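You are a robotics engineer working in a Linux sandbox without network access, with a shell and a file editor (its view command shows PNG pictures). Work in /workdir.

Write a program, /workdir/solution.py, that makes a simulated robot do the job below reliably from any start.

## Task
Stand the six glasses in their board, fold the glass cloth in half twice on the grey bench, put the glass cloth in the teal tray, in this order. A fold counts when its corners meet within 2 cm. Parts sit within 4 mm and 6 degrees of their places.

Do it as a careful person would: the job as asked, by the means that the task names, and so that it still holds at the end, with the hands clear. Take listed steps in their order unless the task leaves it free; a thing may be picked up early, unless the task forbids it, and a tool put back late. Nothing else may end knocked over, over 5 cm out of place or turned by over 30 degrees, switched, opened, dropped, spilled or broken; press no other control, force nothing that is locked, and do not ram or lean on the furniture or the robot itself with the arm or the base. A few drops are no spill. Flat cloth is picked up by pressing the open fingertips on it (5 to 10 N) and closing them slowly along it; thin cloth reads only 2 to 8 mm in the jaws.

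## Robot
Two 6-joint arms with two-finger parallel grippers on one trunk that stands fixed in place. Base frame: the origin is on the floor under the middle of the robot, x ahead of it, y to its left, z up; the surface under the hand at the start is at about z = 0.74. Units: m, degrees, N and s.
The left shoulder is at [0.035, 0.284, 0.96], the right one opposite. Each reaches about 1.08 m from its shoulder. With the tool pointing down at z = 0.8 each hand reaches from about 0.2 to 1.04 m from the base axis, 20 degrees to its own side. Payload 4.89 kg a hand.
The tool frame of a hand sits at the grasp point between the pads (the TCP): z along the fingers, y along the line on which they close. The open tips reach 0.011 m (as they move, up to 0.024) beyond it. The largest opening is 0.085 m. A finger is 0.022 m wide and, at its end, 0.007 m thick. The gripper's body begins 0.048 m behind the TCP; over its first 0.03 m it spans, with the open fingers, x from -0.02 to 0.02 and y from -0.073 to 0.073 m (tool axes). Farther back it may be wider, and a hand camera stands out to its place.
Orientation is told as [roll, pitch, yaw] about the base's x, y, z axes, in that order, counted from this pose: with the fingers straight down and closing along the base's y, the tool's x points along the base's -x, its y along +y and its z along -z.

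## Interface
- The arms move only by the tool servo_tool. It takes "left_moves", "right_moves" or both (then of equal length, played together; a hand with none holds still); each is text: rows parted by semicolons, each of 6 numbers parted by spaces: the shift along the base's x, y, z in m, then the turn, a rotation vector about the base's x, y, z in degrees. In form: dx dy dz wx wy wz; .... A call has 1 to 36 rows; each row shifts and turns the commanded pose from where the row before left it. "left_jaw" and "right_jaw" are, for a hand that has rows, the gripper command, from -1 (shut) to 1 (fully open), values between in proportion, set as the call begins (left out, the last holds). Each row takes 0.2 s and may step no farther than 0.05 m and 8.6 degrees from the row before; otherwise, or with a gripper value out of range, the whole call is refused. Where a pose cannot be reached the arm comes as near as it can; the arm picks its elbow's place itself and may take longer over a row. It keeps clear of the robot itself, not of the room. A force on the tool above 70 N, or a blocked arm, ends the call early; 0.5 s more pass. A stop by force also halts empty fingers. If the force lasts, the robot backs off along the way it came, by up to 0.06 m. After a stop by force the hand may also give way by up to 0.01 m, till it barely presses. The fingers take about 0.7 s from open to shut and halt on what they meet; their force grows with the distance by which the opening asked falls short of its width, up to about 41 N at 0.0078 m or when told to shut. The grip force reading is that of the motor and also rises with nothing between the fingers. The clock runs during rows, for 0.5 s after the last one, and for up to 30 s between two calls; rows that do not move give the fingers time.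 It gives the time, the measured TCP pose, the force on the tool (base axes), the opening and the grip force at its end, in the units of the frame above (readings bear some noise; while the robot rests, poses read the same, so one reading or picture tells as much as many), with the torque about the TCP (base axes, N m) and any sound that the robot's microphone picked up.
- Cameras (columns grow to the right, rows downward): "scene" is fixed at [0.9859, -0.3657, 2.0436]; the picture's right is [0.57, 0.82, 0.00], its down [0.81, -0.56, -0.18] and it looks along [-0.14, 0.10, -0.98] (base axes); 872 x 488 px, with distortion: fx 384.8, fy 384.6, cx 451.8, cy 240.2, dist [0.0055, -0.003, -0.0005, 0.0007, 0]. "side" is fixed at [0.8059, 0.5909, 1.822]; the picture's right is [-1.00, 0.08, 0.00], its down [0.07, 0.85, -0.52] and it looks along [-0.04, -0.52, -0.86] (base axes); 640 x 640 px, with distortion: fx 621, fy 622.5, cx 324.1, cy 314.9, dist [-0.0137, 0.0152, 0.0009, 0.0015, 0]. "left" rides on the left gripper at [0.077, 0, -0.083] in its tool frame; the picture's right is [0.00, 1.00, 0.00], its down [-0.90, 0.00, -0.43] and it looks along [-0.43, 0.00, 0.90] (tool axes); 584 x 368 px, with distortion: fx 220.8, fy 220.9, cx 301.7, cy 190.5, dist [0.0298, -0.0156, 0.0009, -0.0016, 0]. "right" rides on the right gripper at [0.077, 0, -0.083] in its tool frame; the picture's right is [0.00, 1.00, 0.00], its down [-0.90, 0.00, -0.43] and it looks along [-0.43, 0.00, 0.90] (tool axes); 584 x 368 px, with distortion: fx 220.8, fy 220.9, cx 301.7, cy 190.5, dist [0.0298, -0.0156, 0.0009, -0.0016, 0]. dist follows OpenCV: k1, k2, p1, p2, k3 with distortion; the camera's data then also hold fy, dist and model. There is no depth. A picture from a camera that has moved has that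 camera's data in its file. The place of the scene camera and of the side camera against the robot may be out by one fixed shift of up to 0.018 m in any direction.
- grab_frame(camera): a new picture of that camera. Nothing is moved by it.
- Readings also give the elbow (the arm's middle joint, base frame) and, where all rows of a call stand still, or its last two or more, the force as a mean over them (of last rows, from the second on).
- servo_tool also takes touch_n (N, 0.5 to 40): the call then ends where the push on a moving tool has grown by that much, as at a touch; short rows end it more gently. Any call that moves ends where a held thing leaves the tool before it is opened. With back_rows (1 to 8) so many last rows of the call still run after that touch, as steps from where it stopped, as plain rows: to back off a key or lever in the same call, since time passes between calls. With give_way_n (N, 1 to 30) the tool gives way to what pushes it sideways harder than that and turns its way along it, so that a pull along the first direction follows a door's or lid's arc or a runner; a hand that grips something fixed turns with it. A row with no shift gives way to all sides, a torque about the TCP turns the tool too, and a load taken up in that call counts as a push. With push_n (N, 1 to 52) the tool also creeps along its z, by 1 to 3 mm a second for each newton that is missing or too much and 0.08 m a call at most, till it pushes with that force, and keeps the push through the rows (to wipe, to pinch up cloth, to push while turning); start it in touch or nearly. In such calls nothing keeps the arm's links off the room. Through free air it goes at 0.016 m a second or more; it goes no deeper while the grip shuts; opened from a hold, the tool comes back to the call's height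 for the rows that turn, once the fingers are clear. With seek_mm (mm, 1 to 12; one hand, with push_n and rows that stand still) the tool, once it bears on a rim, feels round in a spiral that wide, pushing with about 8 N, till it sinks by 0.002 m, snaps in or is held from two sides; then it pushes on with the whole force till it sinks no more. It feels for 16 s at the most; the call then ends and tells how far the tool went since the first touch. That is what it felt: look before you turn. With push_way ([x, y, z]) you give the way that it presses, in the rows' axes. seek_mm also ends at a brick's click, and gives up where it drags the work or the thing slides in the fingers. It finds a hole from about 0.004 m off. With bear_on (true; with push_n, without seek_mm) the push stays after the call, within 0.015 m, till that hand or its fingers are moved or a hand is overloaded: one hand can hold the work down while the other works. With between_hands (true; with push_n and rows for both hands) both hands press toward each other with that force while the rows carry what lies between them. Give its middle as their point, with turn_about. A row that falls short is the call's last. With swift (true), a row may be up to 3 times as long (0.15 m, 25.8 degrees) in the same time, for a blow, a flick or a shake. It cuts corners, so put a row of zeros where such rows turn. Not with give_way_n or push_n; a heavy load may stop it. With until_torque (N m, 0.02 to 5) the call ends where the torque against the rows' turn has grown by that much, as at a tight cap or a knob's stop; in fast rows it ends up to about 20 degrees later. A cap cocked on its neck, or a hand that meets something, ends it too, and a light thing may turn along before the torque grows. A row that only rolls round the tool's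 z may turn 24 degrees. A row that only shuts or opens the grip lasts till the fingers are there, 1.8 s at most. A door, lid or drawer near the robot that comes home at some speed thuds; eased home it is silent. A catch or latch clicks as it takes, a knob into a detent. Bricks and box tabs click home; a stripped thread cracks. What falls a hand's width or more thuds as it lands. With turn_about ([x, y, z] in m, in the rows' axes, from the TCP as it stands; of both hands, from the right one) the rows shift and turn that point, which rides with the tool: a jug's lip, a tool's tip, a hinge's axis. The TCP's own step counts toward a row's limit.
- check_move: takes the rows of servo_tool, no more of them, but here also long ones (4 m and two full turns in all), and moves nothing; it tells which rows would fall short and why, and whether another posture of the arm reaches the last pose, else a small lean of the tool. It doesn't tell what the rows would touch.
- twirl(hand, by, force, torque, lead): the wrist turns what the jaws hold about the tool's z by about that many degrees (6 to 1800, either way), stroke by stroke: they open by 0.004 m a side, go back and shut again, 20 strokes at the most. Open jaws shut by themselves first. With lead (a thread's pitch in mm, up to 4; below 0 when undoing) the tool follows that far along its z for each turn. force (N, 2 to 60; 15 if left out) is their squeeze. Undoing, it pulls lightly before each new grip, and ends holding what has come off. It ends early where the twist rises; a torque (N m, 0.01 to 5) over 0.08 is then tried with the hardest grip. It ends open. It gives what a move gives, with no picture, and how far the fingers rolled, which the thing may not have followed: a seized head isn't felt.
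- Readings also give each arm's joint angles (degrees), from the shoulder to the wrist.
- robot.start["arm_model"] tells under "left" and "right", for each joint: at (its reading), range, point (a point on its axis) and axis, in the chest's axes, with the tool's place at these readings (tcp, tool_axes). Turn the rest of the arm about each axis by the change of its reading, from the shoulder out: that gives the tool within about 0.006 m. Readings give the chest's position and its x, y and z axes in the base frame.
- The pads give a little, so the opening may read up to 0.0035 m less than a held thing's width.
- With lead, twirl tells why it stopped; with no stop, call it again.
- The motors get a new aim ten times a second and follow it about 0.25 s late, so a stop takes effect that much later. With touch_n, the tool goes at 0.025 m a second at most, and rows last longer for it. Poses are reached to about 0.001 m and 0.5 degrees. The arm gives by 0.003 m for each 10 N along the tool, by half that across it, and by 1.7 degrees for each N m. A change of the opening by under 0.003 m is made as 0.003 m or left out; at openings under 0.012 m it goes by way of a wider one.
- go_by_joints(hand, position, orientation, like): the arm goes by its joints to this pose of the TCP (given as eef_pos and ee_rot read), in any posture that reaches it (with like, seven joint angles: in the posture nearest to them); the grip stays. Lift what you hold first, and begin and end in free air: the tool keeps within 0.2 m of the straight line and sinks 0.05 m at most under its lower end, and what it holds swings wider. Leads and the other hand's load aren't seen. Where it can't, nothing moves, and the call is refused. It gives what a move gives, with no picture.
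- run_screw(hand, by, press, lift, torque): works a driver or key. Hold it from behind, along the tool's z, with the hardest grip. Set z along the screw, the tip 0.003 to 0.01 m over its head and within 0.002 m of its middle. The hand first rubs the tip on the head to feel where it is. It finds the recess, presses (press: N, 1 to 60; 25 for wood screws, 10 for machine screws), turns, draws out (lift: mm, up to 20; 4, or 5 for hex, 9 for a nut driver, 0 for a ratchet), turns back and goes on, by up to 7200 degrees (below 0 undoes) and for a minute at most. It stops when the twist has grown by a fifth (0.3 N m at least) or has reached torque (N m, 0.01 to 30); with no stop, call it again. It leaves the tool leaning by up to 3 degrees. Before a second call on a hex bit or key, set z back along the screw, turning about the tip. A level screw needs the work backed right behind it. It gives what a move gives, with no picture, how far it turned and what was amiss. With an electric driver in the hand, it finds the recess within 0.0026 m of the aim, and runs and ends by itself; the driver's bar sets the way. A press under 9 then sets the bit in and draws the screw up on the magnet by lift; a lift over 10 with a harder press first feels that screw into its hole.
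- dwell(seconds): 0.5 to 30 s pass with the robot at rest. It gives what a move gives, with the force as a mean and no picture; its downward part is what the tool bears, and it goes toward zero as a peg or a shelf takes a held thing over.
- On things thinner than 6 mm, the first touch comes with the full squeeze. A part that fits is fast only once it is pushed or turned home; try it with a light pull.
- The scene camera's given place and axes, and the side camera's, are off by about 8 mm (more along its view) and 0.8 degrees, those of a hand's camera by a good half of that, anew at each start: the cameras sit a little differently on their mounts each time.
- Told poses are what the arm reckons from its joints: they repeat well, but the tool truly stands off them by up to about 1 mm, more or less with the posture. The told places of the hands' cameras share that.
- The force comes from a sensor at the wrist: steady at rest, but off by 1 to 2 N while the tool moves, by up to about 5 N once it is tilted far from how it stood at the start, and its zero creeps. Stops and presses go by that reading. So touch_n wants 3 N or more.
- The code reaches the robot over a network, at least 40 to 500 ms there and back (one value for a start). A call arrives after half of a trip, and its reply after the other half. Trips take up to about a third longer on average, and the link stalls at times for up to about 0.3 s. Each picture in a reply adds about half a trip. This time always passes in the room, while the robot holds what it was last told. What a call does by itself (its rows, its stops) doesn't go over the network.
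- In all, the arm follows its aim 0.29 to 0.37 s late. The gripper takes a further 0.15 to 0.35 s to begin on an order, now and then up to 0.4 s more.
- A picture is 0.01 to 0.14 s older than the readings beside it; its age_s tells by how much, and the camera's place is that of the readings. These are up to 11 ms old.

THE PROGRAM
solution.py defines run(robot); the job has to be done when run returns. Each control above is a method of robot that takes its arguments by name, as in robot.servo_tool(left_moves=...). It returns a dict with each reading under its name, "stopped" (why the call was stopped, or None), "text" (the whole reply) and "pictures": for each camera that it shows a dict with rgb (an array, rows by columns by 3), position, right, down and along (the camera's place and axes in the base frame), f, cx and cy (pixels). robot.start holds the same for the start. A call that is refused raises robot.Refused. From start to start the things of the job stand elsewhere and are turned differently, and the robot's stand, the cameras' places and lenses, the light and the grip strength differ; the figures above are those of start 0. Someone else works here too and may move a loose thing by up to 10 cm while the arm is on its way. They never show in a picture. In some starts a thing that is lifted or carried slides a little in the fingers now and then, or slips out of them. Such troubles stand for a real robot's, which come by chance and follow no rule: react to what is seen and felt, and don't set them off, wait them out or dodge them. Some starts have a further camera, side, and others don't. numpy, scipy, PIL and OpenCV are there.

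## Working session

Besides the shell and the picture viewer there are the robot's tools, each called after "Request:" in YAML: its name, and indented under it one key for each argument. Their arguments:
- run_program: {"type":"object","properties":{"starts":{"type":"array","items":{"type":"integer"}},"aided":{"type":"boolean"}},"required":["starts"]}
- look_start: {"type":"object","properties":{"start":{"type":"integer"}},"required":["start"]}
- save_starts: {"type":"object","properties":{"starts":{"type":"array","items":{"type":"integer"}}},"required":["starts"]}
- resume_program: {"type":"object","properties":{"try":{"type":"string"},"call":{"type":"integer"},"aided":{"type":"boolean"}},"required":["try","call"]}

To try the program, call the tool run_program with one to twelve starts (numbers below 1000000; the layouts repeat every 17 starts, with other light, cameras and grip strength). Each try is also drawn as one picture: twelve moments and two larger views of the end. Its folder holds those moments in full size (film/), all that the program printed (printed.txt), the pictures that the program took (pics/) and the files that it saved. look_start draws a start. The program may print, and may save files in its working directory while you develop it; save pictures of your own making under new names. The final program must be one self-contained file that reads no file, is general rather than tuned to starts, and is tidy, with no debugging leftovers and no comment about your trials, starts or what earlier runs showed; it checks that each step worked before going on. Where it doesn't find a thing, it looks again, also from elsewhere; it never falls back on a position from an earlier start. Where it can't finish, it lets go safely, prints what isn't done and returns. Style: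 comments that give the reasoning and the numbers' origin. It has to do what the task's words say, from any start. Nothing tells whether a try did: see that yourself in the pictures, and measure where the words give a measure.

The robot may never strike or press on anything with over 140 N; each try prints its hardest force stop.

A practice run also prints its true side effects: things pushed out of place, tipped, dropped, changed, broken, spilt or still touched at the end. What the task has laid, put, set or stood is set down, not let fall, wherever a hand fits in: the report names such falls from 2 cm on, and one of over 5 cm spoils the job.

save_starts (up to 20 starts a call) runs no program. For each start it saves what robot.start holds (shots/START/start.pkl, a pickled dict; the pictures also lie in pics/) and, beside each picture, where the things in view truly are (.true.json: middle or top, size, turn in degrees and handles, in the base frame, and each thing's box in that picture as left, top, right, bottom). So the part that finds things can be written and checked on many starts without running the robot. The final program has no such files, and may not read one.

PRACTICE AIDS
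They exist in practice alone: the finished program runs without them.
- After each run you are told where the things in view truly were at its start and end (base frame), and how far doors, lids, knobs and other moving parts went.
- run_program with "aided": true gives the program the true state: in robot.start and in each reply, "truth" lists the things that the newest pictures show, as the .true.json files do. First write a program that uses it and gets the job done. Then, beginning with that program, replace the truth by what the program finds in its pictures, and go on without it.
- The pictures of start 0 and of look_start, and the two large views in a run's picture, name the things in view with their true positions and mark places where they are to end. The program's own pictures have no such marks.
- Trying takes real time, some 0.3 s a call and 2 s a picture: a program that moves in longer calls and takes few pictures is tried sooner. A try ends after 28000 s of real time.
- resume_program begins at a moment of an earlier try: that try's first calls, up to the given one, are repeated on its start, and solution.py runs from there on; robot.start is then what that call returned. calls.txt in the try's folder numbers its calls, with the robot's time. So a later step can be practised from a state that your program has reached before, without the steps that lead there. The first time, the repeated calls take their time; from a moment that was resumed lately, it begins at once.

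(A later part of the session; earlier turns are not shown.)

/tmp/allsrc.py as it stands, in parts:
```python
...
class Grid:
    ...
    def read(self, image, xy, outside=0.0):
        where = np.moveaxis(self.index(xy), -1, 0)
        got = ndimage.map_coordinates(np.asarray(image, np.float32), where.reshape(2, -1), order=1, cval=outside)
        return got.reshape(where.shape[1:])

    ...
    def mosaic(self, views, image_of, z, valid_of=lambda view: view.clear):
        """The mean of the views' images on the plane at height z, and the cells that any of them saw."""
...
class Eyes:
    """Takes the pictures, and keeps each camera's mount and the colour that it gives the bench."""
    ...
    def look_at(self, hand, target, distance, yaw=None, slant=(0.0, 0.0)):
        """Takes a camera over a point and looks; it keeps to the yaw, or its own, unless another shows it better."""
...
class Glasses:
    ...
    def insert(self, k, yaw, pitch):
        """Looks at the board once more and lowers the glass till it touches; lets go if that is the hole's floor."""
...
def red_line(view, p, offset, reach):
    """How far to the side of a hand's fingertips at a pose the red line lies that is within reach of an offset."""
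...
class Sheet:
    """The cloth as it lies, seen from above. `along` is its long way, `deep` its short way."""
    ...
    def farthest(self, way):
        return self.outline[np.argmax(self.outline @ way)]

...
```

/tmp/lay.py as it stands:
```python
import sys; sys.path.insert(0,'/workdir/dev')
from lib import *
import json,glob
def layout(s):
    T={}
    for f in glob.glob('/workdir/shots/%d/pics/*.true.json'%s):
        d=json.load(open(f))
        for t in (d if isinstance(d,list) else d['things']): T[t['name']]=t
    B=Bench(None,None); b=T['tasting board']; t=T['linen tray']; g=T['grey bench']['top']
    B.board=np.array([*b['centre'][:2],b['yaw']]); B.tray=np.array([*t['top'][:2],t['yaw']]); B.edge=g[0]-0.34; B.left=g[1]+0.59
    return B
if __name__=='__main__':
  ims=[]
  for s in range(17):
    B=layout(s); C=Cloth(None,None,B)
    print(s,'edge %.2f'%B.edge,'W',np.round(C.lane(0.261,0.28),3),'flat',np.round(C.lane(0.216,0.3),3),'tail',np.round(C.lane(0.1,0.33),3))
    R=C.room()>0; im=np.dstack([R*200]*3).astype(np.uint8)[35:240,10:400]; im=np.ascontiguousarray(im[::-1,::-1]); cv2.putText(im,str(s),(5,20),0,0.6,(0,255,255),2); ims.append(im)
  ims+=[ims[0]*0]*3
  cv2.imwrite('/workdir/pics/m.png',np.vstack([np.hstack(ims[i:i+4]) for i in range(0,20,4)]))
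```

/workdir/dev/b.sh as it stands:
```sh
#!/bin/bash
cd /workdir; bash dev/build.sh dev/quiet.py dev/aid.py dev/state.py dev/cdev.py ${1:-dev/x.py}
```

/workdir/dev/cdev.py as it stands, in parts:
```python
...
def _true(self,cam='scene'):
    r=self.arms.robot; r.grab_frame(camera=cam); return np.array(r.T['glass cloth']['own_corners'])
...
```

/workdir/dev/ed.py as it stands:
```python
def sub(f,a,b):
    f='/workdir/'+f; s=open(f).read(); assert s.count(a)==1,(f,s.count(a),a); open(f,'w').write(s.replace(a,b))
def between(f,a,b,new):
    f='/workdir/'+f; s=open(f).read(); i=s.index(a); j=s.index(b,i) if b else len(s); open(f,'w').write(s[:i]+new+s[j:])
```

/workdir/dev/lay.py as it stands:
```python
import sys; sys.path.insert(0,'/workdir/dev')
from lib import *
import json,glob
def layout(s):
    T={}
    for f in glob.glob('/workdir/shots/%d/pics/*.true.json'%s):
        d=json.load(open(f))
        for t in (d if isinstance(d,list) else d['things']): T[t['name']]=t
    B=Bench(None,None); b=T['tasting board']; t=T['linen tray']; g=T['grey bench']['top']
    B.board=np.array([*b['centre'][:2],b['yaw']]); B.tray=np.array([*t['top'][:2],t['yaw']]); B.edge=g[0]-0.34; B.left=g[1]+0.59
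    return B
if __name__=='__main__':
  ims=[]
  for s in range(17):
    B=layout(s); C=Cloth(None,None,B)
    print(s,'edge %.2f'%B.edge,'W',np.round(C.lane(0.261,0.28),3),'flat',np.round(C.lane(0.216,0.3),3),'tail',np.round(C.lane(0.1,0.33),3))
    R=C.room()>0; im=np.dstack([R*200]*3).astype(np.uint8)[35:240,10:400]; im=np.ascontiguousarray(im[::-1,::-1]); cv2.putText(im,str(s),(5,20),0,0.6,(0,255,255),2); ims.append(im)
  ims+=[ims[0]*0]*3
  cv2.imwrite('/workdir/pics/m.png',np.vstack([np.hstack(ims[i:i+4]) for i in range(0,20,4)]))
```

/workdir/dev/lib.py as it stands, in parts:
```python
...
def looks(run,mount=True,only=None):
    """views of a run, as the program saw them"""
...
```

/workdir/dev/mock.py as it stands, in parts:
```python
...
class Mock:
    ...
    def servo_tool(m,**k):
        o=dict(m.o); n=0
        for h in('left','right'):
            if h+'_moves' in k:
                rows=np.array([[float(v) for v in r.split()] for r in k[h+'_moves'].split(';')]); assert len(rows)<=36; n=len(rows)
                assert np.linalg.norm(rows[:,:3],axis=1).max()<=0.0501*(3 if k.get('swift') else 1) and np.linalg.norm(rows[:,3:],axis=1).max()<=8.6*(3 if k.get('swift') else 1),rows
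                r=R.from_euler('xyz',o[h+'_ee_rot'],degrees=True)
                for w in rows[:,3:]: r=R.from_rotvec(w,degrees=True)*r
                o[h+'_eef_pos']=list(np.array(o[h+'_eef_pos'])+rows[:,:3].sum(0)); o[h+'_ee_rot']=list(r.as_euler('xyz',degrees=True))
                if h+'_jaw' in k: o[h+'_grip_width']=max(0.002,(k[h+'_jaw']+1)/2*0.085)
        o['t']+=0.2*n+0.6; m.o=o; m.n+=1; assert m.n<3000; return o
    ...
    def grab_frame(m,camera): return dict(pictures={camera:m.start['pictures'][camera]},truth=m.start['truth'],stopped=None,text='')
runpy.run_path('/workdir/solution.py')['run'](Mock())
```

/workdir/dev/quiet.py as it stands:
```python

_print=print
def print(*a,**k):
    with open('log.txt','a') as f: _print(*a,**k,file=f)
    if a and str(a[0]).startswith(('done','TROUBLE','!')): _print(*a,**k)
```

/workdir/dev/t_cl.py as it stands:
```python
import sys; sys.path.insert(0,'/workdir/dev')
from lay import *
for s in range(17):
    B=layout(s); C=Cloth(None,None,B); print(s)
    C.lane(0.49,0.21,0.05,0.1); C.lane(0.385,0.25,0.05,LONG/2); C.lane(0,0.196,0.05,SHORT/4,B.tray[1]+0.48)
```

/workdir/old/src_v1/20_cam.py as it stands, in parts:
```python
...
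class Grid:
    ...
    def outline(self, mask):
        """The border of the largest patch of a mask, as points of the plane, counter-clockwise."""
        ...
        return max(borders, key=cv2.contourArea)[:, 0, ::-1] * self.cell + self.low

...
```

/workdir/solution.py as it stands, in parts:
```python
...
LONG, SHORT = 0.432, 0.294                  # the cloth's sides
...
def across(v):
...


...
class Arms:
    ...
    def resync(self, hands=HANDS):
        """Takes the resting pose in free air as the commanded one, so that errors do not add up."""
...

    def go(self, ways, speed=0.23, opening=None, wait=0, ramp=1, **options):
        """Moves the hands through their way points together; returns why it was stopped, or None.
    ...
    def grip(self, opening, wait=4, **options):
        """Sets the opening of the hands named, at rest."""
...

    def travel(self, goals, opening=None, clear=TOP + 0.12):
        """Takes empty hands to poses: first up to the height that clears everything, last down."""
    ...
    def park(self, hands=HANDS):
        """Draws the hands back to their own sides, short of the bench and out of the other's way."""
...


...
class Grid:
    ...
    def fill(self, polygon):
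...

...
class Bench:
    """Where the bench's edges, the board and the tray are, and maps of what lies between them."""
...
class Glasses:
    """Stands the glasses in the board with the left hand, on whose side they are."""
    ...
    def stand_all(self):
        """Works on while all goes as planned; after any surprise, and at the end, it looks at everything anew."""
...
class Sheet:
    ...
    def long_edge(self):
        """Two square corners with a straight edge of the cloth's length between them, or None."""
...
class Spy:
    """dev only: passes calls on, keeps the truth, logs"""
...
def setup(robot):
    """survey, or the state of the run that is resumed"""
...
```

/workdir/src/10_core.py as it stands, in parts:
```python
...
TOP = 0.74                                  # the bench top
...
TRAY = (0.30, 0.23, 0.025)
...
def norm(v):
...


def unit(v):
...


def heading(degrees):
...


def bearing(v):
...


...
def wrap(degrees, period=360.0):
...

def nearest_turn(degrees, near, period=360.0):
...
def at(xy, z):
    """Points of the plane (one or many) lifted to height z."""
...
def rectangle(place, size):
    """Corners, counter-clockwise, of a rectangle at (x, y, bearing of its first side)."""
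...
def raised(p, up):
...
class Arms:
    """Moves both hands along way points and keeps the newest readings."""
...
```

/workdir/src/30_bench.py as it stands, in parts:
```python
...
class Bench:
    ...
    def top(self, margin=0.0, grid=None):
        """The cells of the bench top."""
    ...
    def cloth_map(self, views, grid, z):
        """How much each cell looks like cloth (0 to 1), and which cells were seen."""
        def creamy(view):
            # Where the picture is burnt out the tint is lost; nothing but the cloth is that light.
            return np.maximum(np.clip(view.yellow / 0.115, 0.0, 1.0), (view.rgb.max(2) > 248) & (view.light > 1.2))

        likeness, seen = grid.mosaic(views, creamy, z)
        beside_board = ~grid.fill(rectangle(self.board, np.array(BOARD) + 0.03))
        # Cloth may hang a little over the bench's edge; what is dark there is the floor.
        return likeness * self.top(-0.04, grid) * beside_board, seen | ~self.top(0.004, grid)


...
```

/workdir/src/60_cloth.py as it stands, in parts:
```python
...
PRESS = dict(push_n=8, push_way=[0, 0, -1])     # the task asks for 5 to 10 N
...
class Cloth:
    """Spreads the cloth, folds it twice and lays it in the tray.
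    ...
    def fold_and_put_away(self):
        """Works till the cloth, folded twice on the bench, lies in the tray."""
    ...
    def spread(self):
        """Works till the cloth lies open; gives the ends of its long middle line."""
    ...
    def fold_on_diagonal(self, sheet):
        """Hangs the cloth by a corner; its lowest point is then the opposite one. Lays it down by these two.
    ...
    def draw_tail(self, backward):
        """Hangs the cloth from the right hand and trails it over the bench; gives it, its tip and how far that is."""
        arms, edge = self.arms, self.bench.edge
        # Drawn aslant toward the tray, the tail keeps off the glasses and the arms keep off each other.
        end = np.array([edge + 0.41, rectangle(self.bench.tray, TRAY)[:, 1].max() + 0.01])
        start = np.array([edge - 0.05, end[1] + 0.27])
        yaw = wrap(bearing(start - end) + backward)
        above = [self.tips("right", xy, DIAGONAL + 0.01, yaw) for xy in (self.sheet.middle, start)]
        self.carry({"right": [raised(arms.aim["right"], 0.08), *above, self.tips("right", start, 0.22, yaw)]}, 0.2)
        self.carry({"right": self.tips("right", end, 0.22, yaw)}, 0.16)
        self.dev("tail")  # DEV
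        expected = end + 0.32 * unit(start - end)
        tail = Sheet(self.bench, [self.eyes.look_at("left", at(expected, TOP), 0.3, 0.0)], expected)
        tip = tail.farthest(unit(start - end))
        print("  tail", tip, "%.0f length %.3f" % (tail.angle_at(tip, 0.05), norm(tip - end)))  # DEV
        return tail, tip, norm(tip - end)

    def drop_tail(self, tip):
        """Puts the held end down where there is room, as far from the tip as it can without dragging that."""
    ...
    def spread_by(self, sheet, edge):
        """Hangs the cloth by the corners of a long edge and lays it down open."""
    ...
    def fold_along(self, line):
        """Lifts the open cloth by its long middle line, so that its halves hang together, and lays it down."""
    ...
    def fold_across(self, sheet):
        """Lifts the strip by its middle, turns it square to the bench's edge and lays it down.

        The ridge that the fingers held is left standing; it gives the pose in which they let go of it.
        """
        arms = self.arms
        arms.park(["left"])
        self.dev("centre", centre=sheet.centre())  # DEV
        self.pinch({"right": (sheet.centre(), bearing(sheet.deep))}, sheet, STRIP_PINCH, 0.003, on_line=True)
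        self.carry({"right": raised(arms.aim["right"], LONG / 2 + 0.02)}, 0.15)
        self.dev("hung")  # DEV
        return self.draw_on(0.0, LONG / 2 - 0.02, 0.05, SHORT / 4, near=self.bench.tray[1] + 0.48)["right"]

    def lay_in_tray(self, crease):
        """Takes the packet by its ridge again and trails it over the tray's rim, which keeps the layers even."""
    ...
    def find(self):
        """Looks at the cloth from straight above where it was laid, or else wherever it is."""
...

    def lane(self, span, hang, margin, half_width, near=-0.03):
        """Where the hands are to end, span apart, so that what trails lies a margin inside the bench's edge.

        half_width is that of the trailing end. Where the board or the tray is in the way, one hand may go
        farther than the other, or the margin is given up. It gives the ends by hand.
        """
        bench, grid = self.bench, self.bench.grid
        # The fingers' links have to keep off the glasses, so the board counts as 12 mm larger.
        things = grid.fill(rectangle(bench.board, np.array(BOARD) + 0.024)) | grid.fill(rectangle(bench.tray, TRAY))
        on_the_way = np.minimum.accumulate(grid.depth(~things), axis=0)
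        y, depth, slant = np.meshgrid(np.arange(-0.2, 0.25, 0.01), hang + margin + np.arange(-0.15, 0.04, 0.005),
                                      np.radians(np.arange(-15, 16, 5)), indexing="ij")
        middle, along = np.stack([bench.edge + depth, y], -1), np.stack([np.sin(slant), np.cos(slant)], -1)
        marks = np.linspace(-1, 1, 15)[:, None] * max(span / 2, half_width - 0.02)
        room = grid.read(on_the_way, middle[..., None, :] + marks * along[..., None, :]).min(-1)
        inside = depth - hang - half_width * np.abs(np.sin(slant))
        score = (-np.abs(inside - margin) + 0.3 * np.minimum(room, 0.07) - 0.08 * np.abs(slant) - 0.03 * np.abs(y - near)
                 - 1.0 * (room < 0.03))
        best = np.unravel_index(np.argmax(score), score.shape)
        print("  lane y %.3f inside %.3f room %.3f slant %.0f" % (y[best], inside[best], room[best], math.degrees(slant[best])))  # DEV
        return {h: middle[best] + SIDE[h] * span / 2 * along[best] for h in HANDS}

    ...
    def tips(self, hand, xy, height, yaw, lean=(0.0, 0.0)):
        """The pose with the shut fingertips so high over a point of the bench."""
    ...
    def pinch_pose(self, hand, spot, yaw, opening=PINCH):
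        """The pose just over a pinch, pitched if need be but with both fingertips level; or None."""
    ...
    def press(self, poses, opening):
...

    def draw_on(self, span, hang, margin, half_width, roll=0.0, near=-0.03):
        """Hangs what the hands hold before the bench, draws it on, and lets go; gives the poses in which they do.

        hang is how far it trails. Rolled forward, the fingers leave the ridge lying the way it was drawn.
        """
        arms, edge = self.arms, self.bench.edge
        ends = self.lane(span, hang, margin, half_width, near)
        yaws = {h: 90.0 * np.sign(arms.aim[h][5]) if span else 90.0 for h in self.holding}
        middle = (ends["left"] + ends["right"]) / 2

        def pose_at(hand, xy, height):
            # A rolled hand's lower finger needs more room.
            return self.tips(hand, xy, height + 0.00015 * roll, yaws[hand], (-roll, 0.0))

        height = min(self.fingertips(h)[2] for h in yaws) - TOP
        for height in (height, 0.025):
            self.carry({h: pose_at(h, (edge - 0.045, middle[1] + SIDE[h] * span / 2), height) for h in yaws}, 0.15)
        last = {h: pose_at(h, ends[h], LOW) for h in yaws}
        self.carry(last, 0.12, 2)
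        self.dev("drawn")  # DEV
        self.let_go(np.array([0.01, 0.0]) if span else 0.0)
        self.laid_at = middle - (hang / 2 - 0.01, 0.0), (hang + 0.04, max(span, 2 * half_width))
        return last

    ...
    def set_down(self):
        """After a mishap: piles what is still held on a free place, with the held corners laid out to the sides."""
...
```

View /workdir/pics/f.png

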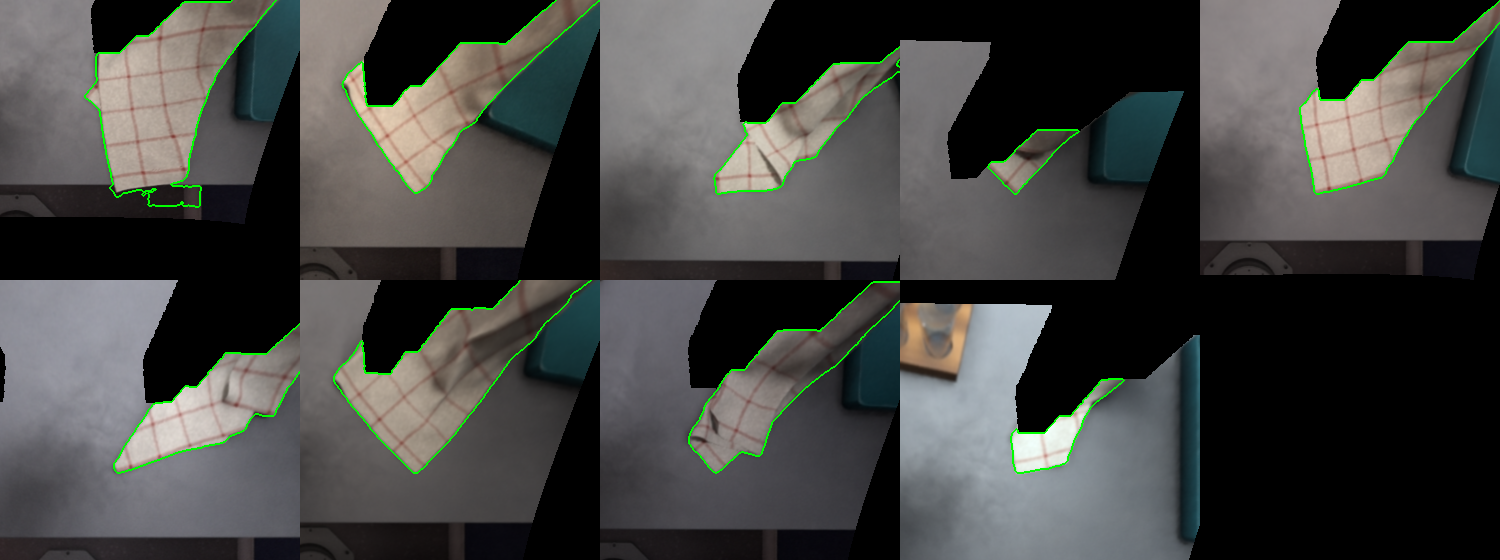

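```bash
cd /workdir && python3 - <<'E'
import sys; sys.path.insert(0,'/workdir/dev')
from ed import *
sub('src/30_bench.py','''        # Cloth may hang a little over the bench's edge; what is dark there is the floor.
        return likeness * self.top(-0.04, grid) * beside_board, seen | ~self.top(0.004, grid)
''','''        # Cloth may hang a little over the bench's edge; all else that is seen there is dim.
        on_top = self.top(0.002, grid)
        overhanging = self.top(-0.04, grid) & (grid.mosaic(views, lambda view: view.light, z)[0] > 0.7)
        return likeness * (on_top | overhanging) * beside_board, seen | ~on_top
''')
between('src/60_cloth.py','        y, depth, slant = np.meshgrid','        best = np.unravel_index','''        y, depth, slant = np.meshgrid(np.arange(-0.2, 0.25, 0.01), hang + margin + np.arange(-0.15, 0.04, 0.003),
                                      np.radians(np.arange(-15, 16, 5)), indexing="ij")
        middle, along = np.stack([bench.edge + depth, y], -1), np.stack([np.sin(slant), np.cos(slant)], -1)

        def room_at(marks):
            return grid.read(on_the_way, middle[..., None, :] + np.array(marks)[:, None] * along[..., None, :]).min(-1)

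        # The cloth's leading edge may come close to things; a hand needs 3 cm.
        room = np.minimum(room_at(np.linspace(-1, 1, 15) * max(span / 2, half_width)) - 0.003, room_at([-span / 2, span / 2]) - 0.03)
        inside = depth - hang - half_width * np.abs(np.sin(slant))
        score = (np.minimum(5 * room, 0.3 * np.minimum(room, 0.05)) - np.abs(inside - margin)
                 - 0.08 * np.abs(slant) - 0.04 * np.abs(y - near))
''')
sub('src/60_cloth.py','''        expected = end + 0.32 * unit(start - end)
        tail = Sheet(self.bench, [self.eyes.look_at("left", at(expected, TOP), 0.3, 0.0)], expected)
        tip = tail.farthest(unit(start - end))
''','''        expected = end + 0.3 * unit(start - end)
        tail = Sheet(self.bench, [self.eyes.look_at("left", at(expected, TOP), 0.35, 0.0)], expected)
        tip = tail.outline[np.argmax(np.linalg.norm(tail.outline - end, axis=1))]
''')
E
python3 dev/t_cl.py | paste - - - - | sed 's/lane//g; s/inside/in/g; s/slant/s/g'
python3 - <<'E'
import sys; sys.path.insert(0,'/workdir/dev')
from lay import *
import re,time
B=layout(0); v=[v for v in looks('045_start17') if v.hand=='left'][-1:]
L=open('/workdir/runs/045_start17/log.txt').read(); n=int(re.findall(r'\[(\d+) t=\d+ real=\d+\] tail',L)[0])
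v=looks('045_start17',only=[n+1,n+2,n+3])[0]; S=Sheet(B,[v],np.array([0.55,-0.15])); print(S.outline[np.argmin(S.outline[:,0])],S.area)
# red line at the hover looks of 045_start30
for v in looks('045_start30',only=range(211,216)):
    p=raised(v.tool,-0.04); c=np.array([t for t in v.j['truth'] if t['name']=='glass cloth'][0]['own_corners'])
    print(v.n,v.hand,p,[round(1000*red_line(v,p,o,0.024),1) for o in (-0.049,0,0.049)])
# reach along tail, drag
import pickle
for s in range(17):
    B=layout(s); st=pickle.load(open('/workdir/shots/%d/start.pkl'%s,'rb'))
    class R: start=st
    A=Arms(R); C=Cloth(A,Eyes(A),B); edge=B.edge
    end=np.array([edge+0.41,rectangle(B.tray,TRAY)[:,1].max()+0.01]); start=np.array([edge-0.05,end[1]+0.27]); out=[]
    for back in (0,180):
        yaw=wrap(bearing(start-end)+back)
        for xy,h in ((start,0.53),(start,0.22),(end,0.22)):
            try: out.append(int(norm(C.tips('right',xy,h,yaw)[3:5])))
            except Mishap: out.append(None)
    way=heading(nearest_turn(B.tray[2],-90,180))
    for xy,h in ((B.tray[:2]+0.1*way,0.012),(B.tray[:2]-0.1*way,0.07)): out.append(int(norm(C.tips('right',xy,h,bearing(way)+90)[3:5])))
    print(s,end.round(2),out,'way %.0f'%bearing(way),B.tray[:2]-(edge,0))
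E
```

```text
0	   y 0.030 in 0.050 room 0.015 s 0	   y 0.040 in 0.026 room 0.001 s 0	   y 0.040 in 0.050 room 0.053 s 0
1	   y 0.000 in 0.050 room 0.043 s 0	   y -0.030 in 0.050 room 0.003 s 0	   y 0.010 in 0.050 room 0.038 s 0
2	   y 0.160 in 0.050 room 0.005 s 0	   y 0.210 in 0.014 room 0.001 s 0	   y 0.160 in 0.050 room 0.076 s 0
3	   y 0.060 in 0.050 room 0.002 s 0	   y 0.060 in 0.050 room 0.043 s 0	   y 0.110 in 0.050 room 0.150 s 0
4	   y 0.060 in 0.015 room 0.000 s -15	   y -0.040 in 0.050 room 0.008 s 0	   y 0.040 in 0.050 room 0.082 s 0
5	   y -0.010 in 0.051 room 0.001 s -10	   y -0.030 in 0.050 room 0.034 s 0	   y 0.040 in 0.050 room 0.129 s 0
6	   y 0.040 in 0.050 room 0.007 s 0	   y 0.150 in 0.020 room 0.001 s 0	   y 0.030 in 0.050 room 0.051 s 0
7	   y 0.100 in 0.050 room 0.043 s 0	   y 0.000 in 0.050 room 0.004 s 0	   y 0.080 in 0.050 room 0.094 s 0
8	   y 0.130 in 0.050 room 0.049 s 0	   y 0.080 in 0.050 room 0.052 s 0	   y 0.130 in 0.050 room 0.128 s 0
9	   y -0.020 in 0.050 room 0.056 s 0	   y 0.090 in 0.050 room 0.040 s 0	   y -0.020 in 0.050 room 0.112 s 0
10	   y 0.030 in 0.050 room 0.051 s 0	   y 0.080 in 0.050 room 0.015 s 0	   y -0.070 in 0.050 room 0.070 s 0
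11	   y 0.070 in 0.047 room 0.002 s 0	   y 0.110 in 0.005 room 0.000 s 0	   y 0.020 in 0.050 room 0.049 s 0
12	   y -0.070 in 0.050 room 0.017 s 0	   y -0.080 in 0.050 room 0.047 s 0	   y -0.040 in 0.050 room 0.176 s 0
13	   y -0.040 in 0.036 room 0.001 s 15	   y 0.000 in 0.050 room 0.011 s 0	   y 0.080 in 0.050 room 0.078 s 0
14	   y -0.010 in 0.050 room 0.012 s 0	   y 0.070 in 0.026 room -0.000 s 0	   y 0.000 in 0.050 room 0.063 s 0
15	   y 0.220 in 0.050 room 0.055 s 0	   y 0.240 in 0.050 room 0.029 s 0	   y 0.210 in 0.050 room 0.075 s 0
16	   y -0.030 in 0.050 room 0.003 s 0	   y -0.030 in 0.011 room 0.002 s 0	   y -0.170 in 0.050 room 0.050 s 0
[ 0.4735 -0.1395] 0.045234
212 left [  0.6881   0.1641   0.7634  -0.0892   0.1097 -95.8999] [np.float64(-44.5), np.float64(3.5), np.float64(72.0)]
213 right [ 0.6496 -0.195   0.7631 -0.2879  0.1308 84.0003] [np.float64(-60.5), np.float64(-9.0), np.float64(42.0)]
0 [ 0.9  -0.26] [0, 0, 0, 0, 0, 0, 0, 0] way -93 [ 0.232 -0.43 ]
1 [ 0.85 -0.31] [0, 0, 0, 0, 0, 0, 0, 0] way -89 [ 0.303 -0.47 ]
2 [ 0.85 -0.12] [0, 0, 0, 0, 0, 0, 0, 0] way -113 [ 0.274 -0.316]
3 [ 0.95 -0.18] [0, 0, 12, 0, 0, 12, 0, 0] way -69 [ 0.313 -0.368]
4 [ 0.95 -0.25] [0, 0, 8, 0, 0, 8, 0, 0] way -73 [ 0.27  -0.441]
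5 [ 0.9  -0.28] [0, 0, 0, 0, 0, 0, 0, 0] way -93 [ 0.323 -0.443]
6 [ 0.85 -0.23] [0, 0, 0, 0, 0, 0, 0, 0] way -103 [ 0.211 -0.414]
7 [ 0.85 -0.22] [0, 0, 0, 0, 0, 0, 0, 0] way -101 [ 0.317 -0.401]
8 [ 1.   -0.18] [6, 0, 21, 6, 0, 21, 0, 0] way -91 [ 0.229 -0.345]
9 [ 0.9  -0.31] [0, 0, 0, 0, 0, 0, 0, 0] way -67 [ 0.308 -0.503]
10 [ 0.85 -0.37] [0, 0, 0, 0, 0, 0, 0, 0] way -81 [ 0.203 -0.548]
11 [ 0.95 -0.22] [0, 0, 10, 0, 0, 10, 0, 0] way -99 [ 0.209 -0.398]
12 [ 0.85 -0.32] [0, 0, 0, 0, 0, 0, 0, 0] way -69 [ 0.303 -0.516]
13 [ 0.85 -0.22] [0, 0, 0, 0, 0, 0, 0, 0] way -102 [ 0.333 -0.403]
14 [ 0.9  -0.31] [0, 0, 0, 0, 0, 0, 0, 0] way -93 [ 0.315 -0.475]
15 [ 1.  -0.1] [13, 0, 26, 13, 0, 26, 0, 0] way -97 [ 0.248 -0.274]
16 [ 0.95 -0.32] [0, 0, 6, 0, 0, 6, 0, 0] way -90 [ 0.184 -0.484]
```

```bash
cd /workdir && python3 - <<'E'
import sys; sys.path.insert(0,'/workdir/dev')
from ed import *
sub('src/60_cloth.py','def lane(self, span, hang, margin, half_width, near=-0.03):','def lane(self, span, hang, margin, half_width, least_y=-0.2):')
sub('src/60_cloth.py','np.meshgrid(np.arange(-0.2, 0.25, 0.01),','np.meshgrid(np.arange(least_y, 0.25, 0.01),')
sub('src/60_cloth.py','0.04 * np.abs(y - near))','0.05 * np.abs(y + 0.03))')
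sub('src/60_cloth.py','roll=0.0, near=-0.03):','roll=0.0, least_y=-0.2):')
sub('src/60_cloth.py','half_width, near)','half_width, least_y)')
sub('src/60_cloth.py','near=self.bench.tray[1] + 0.48)','least_y=min(0.2, self.bench.tray[1] + 0.45))')
E
cat > dev/x.py <<'E'
def strip_test(robot,A,E,B):
    import random; rng=random.Random(time.time()); C=Cloth(A,E,B); A.park(['left'])
    V=[(0.035,8),(0.045,8),(0.058,8),(0.045,5.5),(0.045,10),(0.035,10)]; rng.shuffle(V)
    for off,(w,f) in zip((0.15,0.09,0.03,-0.03,-0.09,-0.15),V):
        c=_true(C); k=np.argsort(c[:,1]); a=unit(c[k[2:],:2].mean(0)-c[k[:2],:2].mean(0)); d=-across(a)
        p=C.pinch_pose('right',c[:,:2].mean(0)+0.0735*d+off*a,bearing(d),w); A.travel({'right':raised(p,0.04)},{'right':w},clear=TOP+0.05)
        PRESS['push_n']=f; C._c0=c; C.press({'right':p},w); C.dev_after({'right':p},w,True); print('   f',f,'off',off)
        A.grip({'right':w+0.004},wait=3,**PRESS); A.go({'right':raised(p,0.04)},speed=0.1); A.resync()
def run(robot):
    robot,A,E,B,resumed=setup(robot)
    try:
        if resumed: strip_test(robot,A,E,B)
        else:
            Glasses(A,E,B).stand_all(); print('GLASSES',robot.n)
            C=Cloth(A,E,B); C.fold_and_put_away()
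    except (Trouble,Mishap) as e: print('TROUBLE',e)
    print('done',robot.n,robot.t)
E
bash dev/b.sh && python3 -m pyflakes solution.py 2>/dev/null | head; sed -n 214,224p runs/043_start12/calls.txt | cut -c1-120
cat > dev/mock2.py <<'E'
"""dev: drives the cloth's steps on a kinematic stand-in with a made-up sheet"""
import sys,re,runpy,os
os.chdir('/tmp'); src=open('/workdir/dev/mock.py').read().replace("runpy.run_path('/workdir/solution.py')['run'](Mock())","")
exec(src); G={}; exec(compile(open('/workdir/solution.py').read(),'solution.py','exec'),G); globals().update({k:v for k,v in G.items() if k[0]!='_'})
G['print']=print=__builtins__.print
sys.path.insert(0,'/workdir/dev'); import lay
r=Spy(Mock()); A=Arms(r); E=Eyes(A); B=Bench(A,E); L=lay.layout(s); B.board,B.tray,B.edge,B.left=L.board,L.tray,L.edge,L.left
m=np.array([B.edge+0.18,0.0]); shape=[rectangle((*m,90),(LONG,SHORT))]
Bench.cloth_map=lambda self,views,grid,z:(grid.fill(shape[0])*1.0,np.ones(grid.shape,bool))
Cloth.lopsided=lambda self,h,o,f=Cloth.lopsided:f(self,h,o) and False
Arms.width=lambda self,h:max(0.005,self.reading[h+'_grip_width']); Cloth.dev=lambda *a,**k:None
C=Cloth(A,E,B); C.fold_along(C.spread()); sh=C.find()
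for f in (lambda:C.fold_on_diagonal(sh),lambda:C.spread_by(sh,sh.long_edge())):
    try: f()
    except Mishap as e: print(e); C.set_down()
shape[0]=rectangle((*m,90),(LONG,SHORT/2)); crease=C.fold_across(C.find()); C.find(); C.dev_close(); C.lay_in_tray(crease); C.holding=['right']; C.drop_tail(m); print('ok',r.t)
E
python3 dev/mock2.py 16 2>&1 | grep -v span | cut -c1-150 | tail -32
```

```text
214 373.6 s servo_tool
215 373.7 s grab_frame
216 375.5 s servo_tool
217 377.9 s servo_tool
218 381.7 s servo_tool
219 381.9 s grab_frame
220 382.1 s grab_frame
221 385.2 s servo_tool
222 387.6 s servo_tool
223 389.2 s servo_tool
224 390.3 s servo_tool
  flat? crooked 0.000 depth 0.296..0.296 width [0.434 0.434 0.434 0.434 0.434 0.434 0.434 0.434 0.434]
  left aim -24.0  right aim 6.5  pinch w35 left 5.0 mm 0.0 N true [-33  60] moved [0 0] right 5.0 mm 0.0 N true [-42  -7] moved [0 0]
  left lines -26.5 13.5
  right lines -49.5 49.0
  lane y -0.030 inside 0.060 room 0.072 slant 0
  corner [ 0.5917 -0.1965] 44
  pinch w35 right 5.0 mm 0.0 N
  tail [0.5743 0.1864] 97 length 0.634
  pinch w35 left 5.0 mm 0.0 N
the hands do not hold the corners that they should
  lane y -0.030 inside 0.060 room 0.084 slant 0
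  pinch w35 left 5.0 mm 0.0 N right 5.0 mm 0.0 N
the hands do not hold the corners that they should
  lane y -0.030 inside 0.060 room 0.084 slant 0
  right aim 23.5  pinch w45 right 5.0 mm 0.0 N true [-342 -161 -133 -220] moved [0 0 0 0]
  right lines -24.0 43.5
  lane y 0.226 inside 0.050 room 0.051 slant 0
  close 111
  retaken 5.0 mm
ok 200.20000000000005
```

```bash
cd /workdir && python3 - <<'E'
import sys; sys.path.insert(0,'/workdir/dev')
from ed import *
sub('src/60_cloth.py','def lane(self, span, hang, margin, half_width, least_y=-0.2):','def lane(self, span, hang, margin, half_width, between=(-0.2, 0.25)):')
sub('src/60_cloth.py','np.meshgrid(np.arange(least_y, 0.25, 0.01),','np.meshgrid(np.arange(*between, 0.01),')
sub('src/60_cloth.py','roll=0.0, least_y=-0.2):','roll=0.0, **limits):')
sub('src/60_cloth.py','half_width, least_y)','half_width, **limits)')
sub('src/60_cloth.py','least_y=min(0.2, self.bench.tray[1] + 0.45))','between=self.bench.tray[1] + np.array([0.44, 0.49]))')
sub('dev/t_cl.py','B.tray[1]+0.48','B.tray[1]+np.array([0.44,0.49])')
E
python3 dev/t_cl.py | paste - - - - | sed 's/lane//g; s/inside/in/g; s/slant/s/g' | cut -f1,4 | paste - - -; bash dev/b.sh;  python3 dev/mock2.py 16 2>&1 | tail -1
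```

```text
0	   y 0.010 in 0.050 room 0.066 s 0	1	   y -0.030 in 0.050 room 0.034 s 0	2	   y 0.124 in 0.050 room 0.108 s 0
3	   y 0.072 in 0.050 room 0.187 s 0	4	   y -0.001 in 0.050 room 0.123 s 0	5	   y -0.003 in 0.050 room 0.167 s 0
6	   y 0.026 in 0.050 room 0.055 s 0	7	   y 0.039 in 0.050 room 0.109 s 0	8	   y 0.095 in 0.050 room 0.128 s 0
9	   y -0.033 in 0.050 room 0.120 s 0	10	   y -0.068 in 0.050 room 0.070 s 0	11	   y 0.042 in 0.050 room 0.029 s 0
12	   y -0.036 in 0.050 room 0.173 s 0	13	   y 0.037 in 0.050 room 0.120 s 0	14	   y -0.035 in 0.050 room 0.077 s 0
15	   y 0.166 in 0.050 room 0.088 s 0	16	   y -0.004 in 0.041 room 0.002 s 0	
ok 197.40000000000003
```

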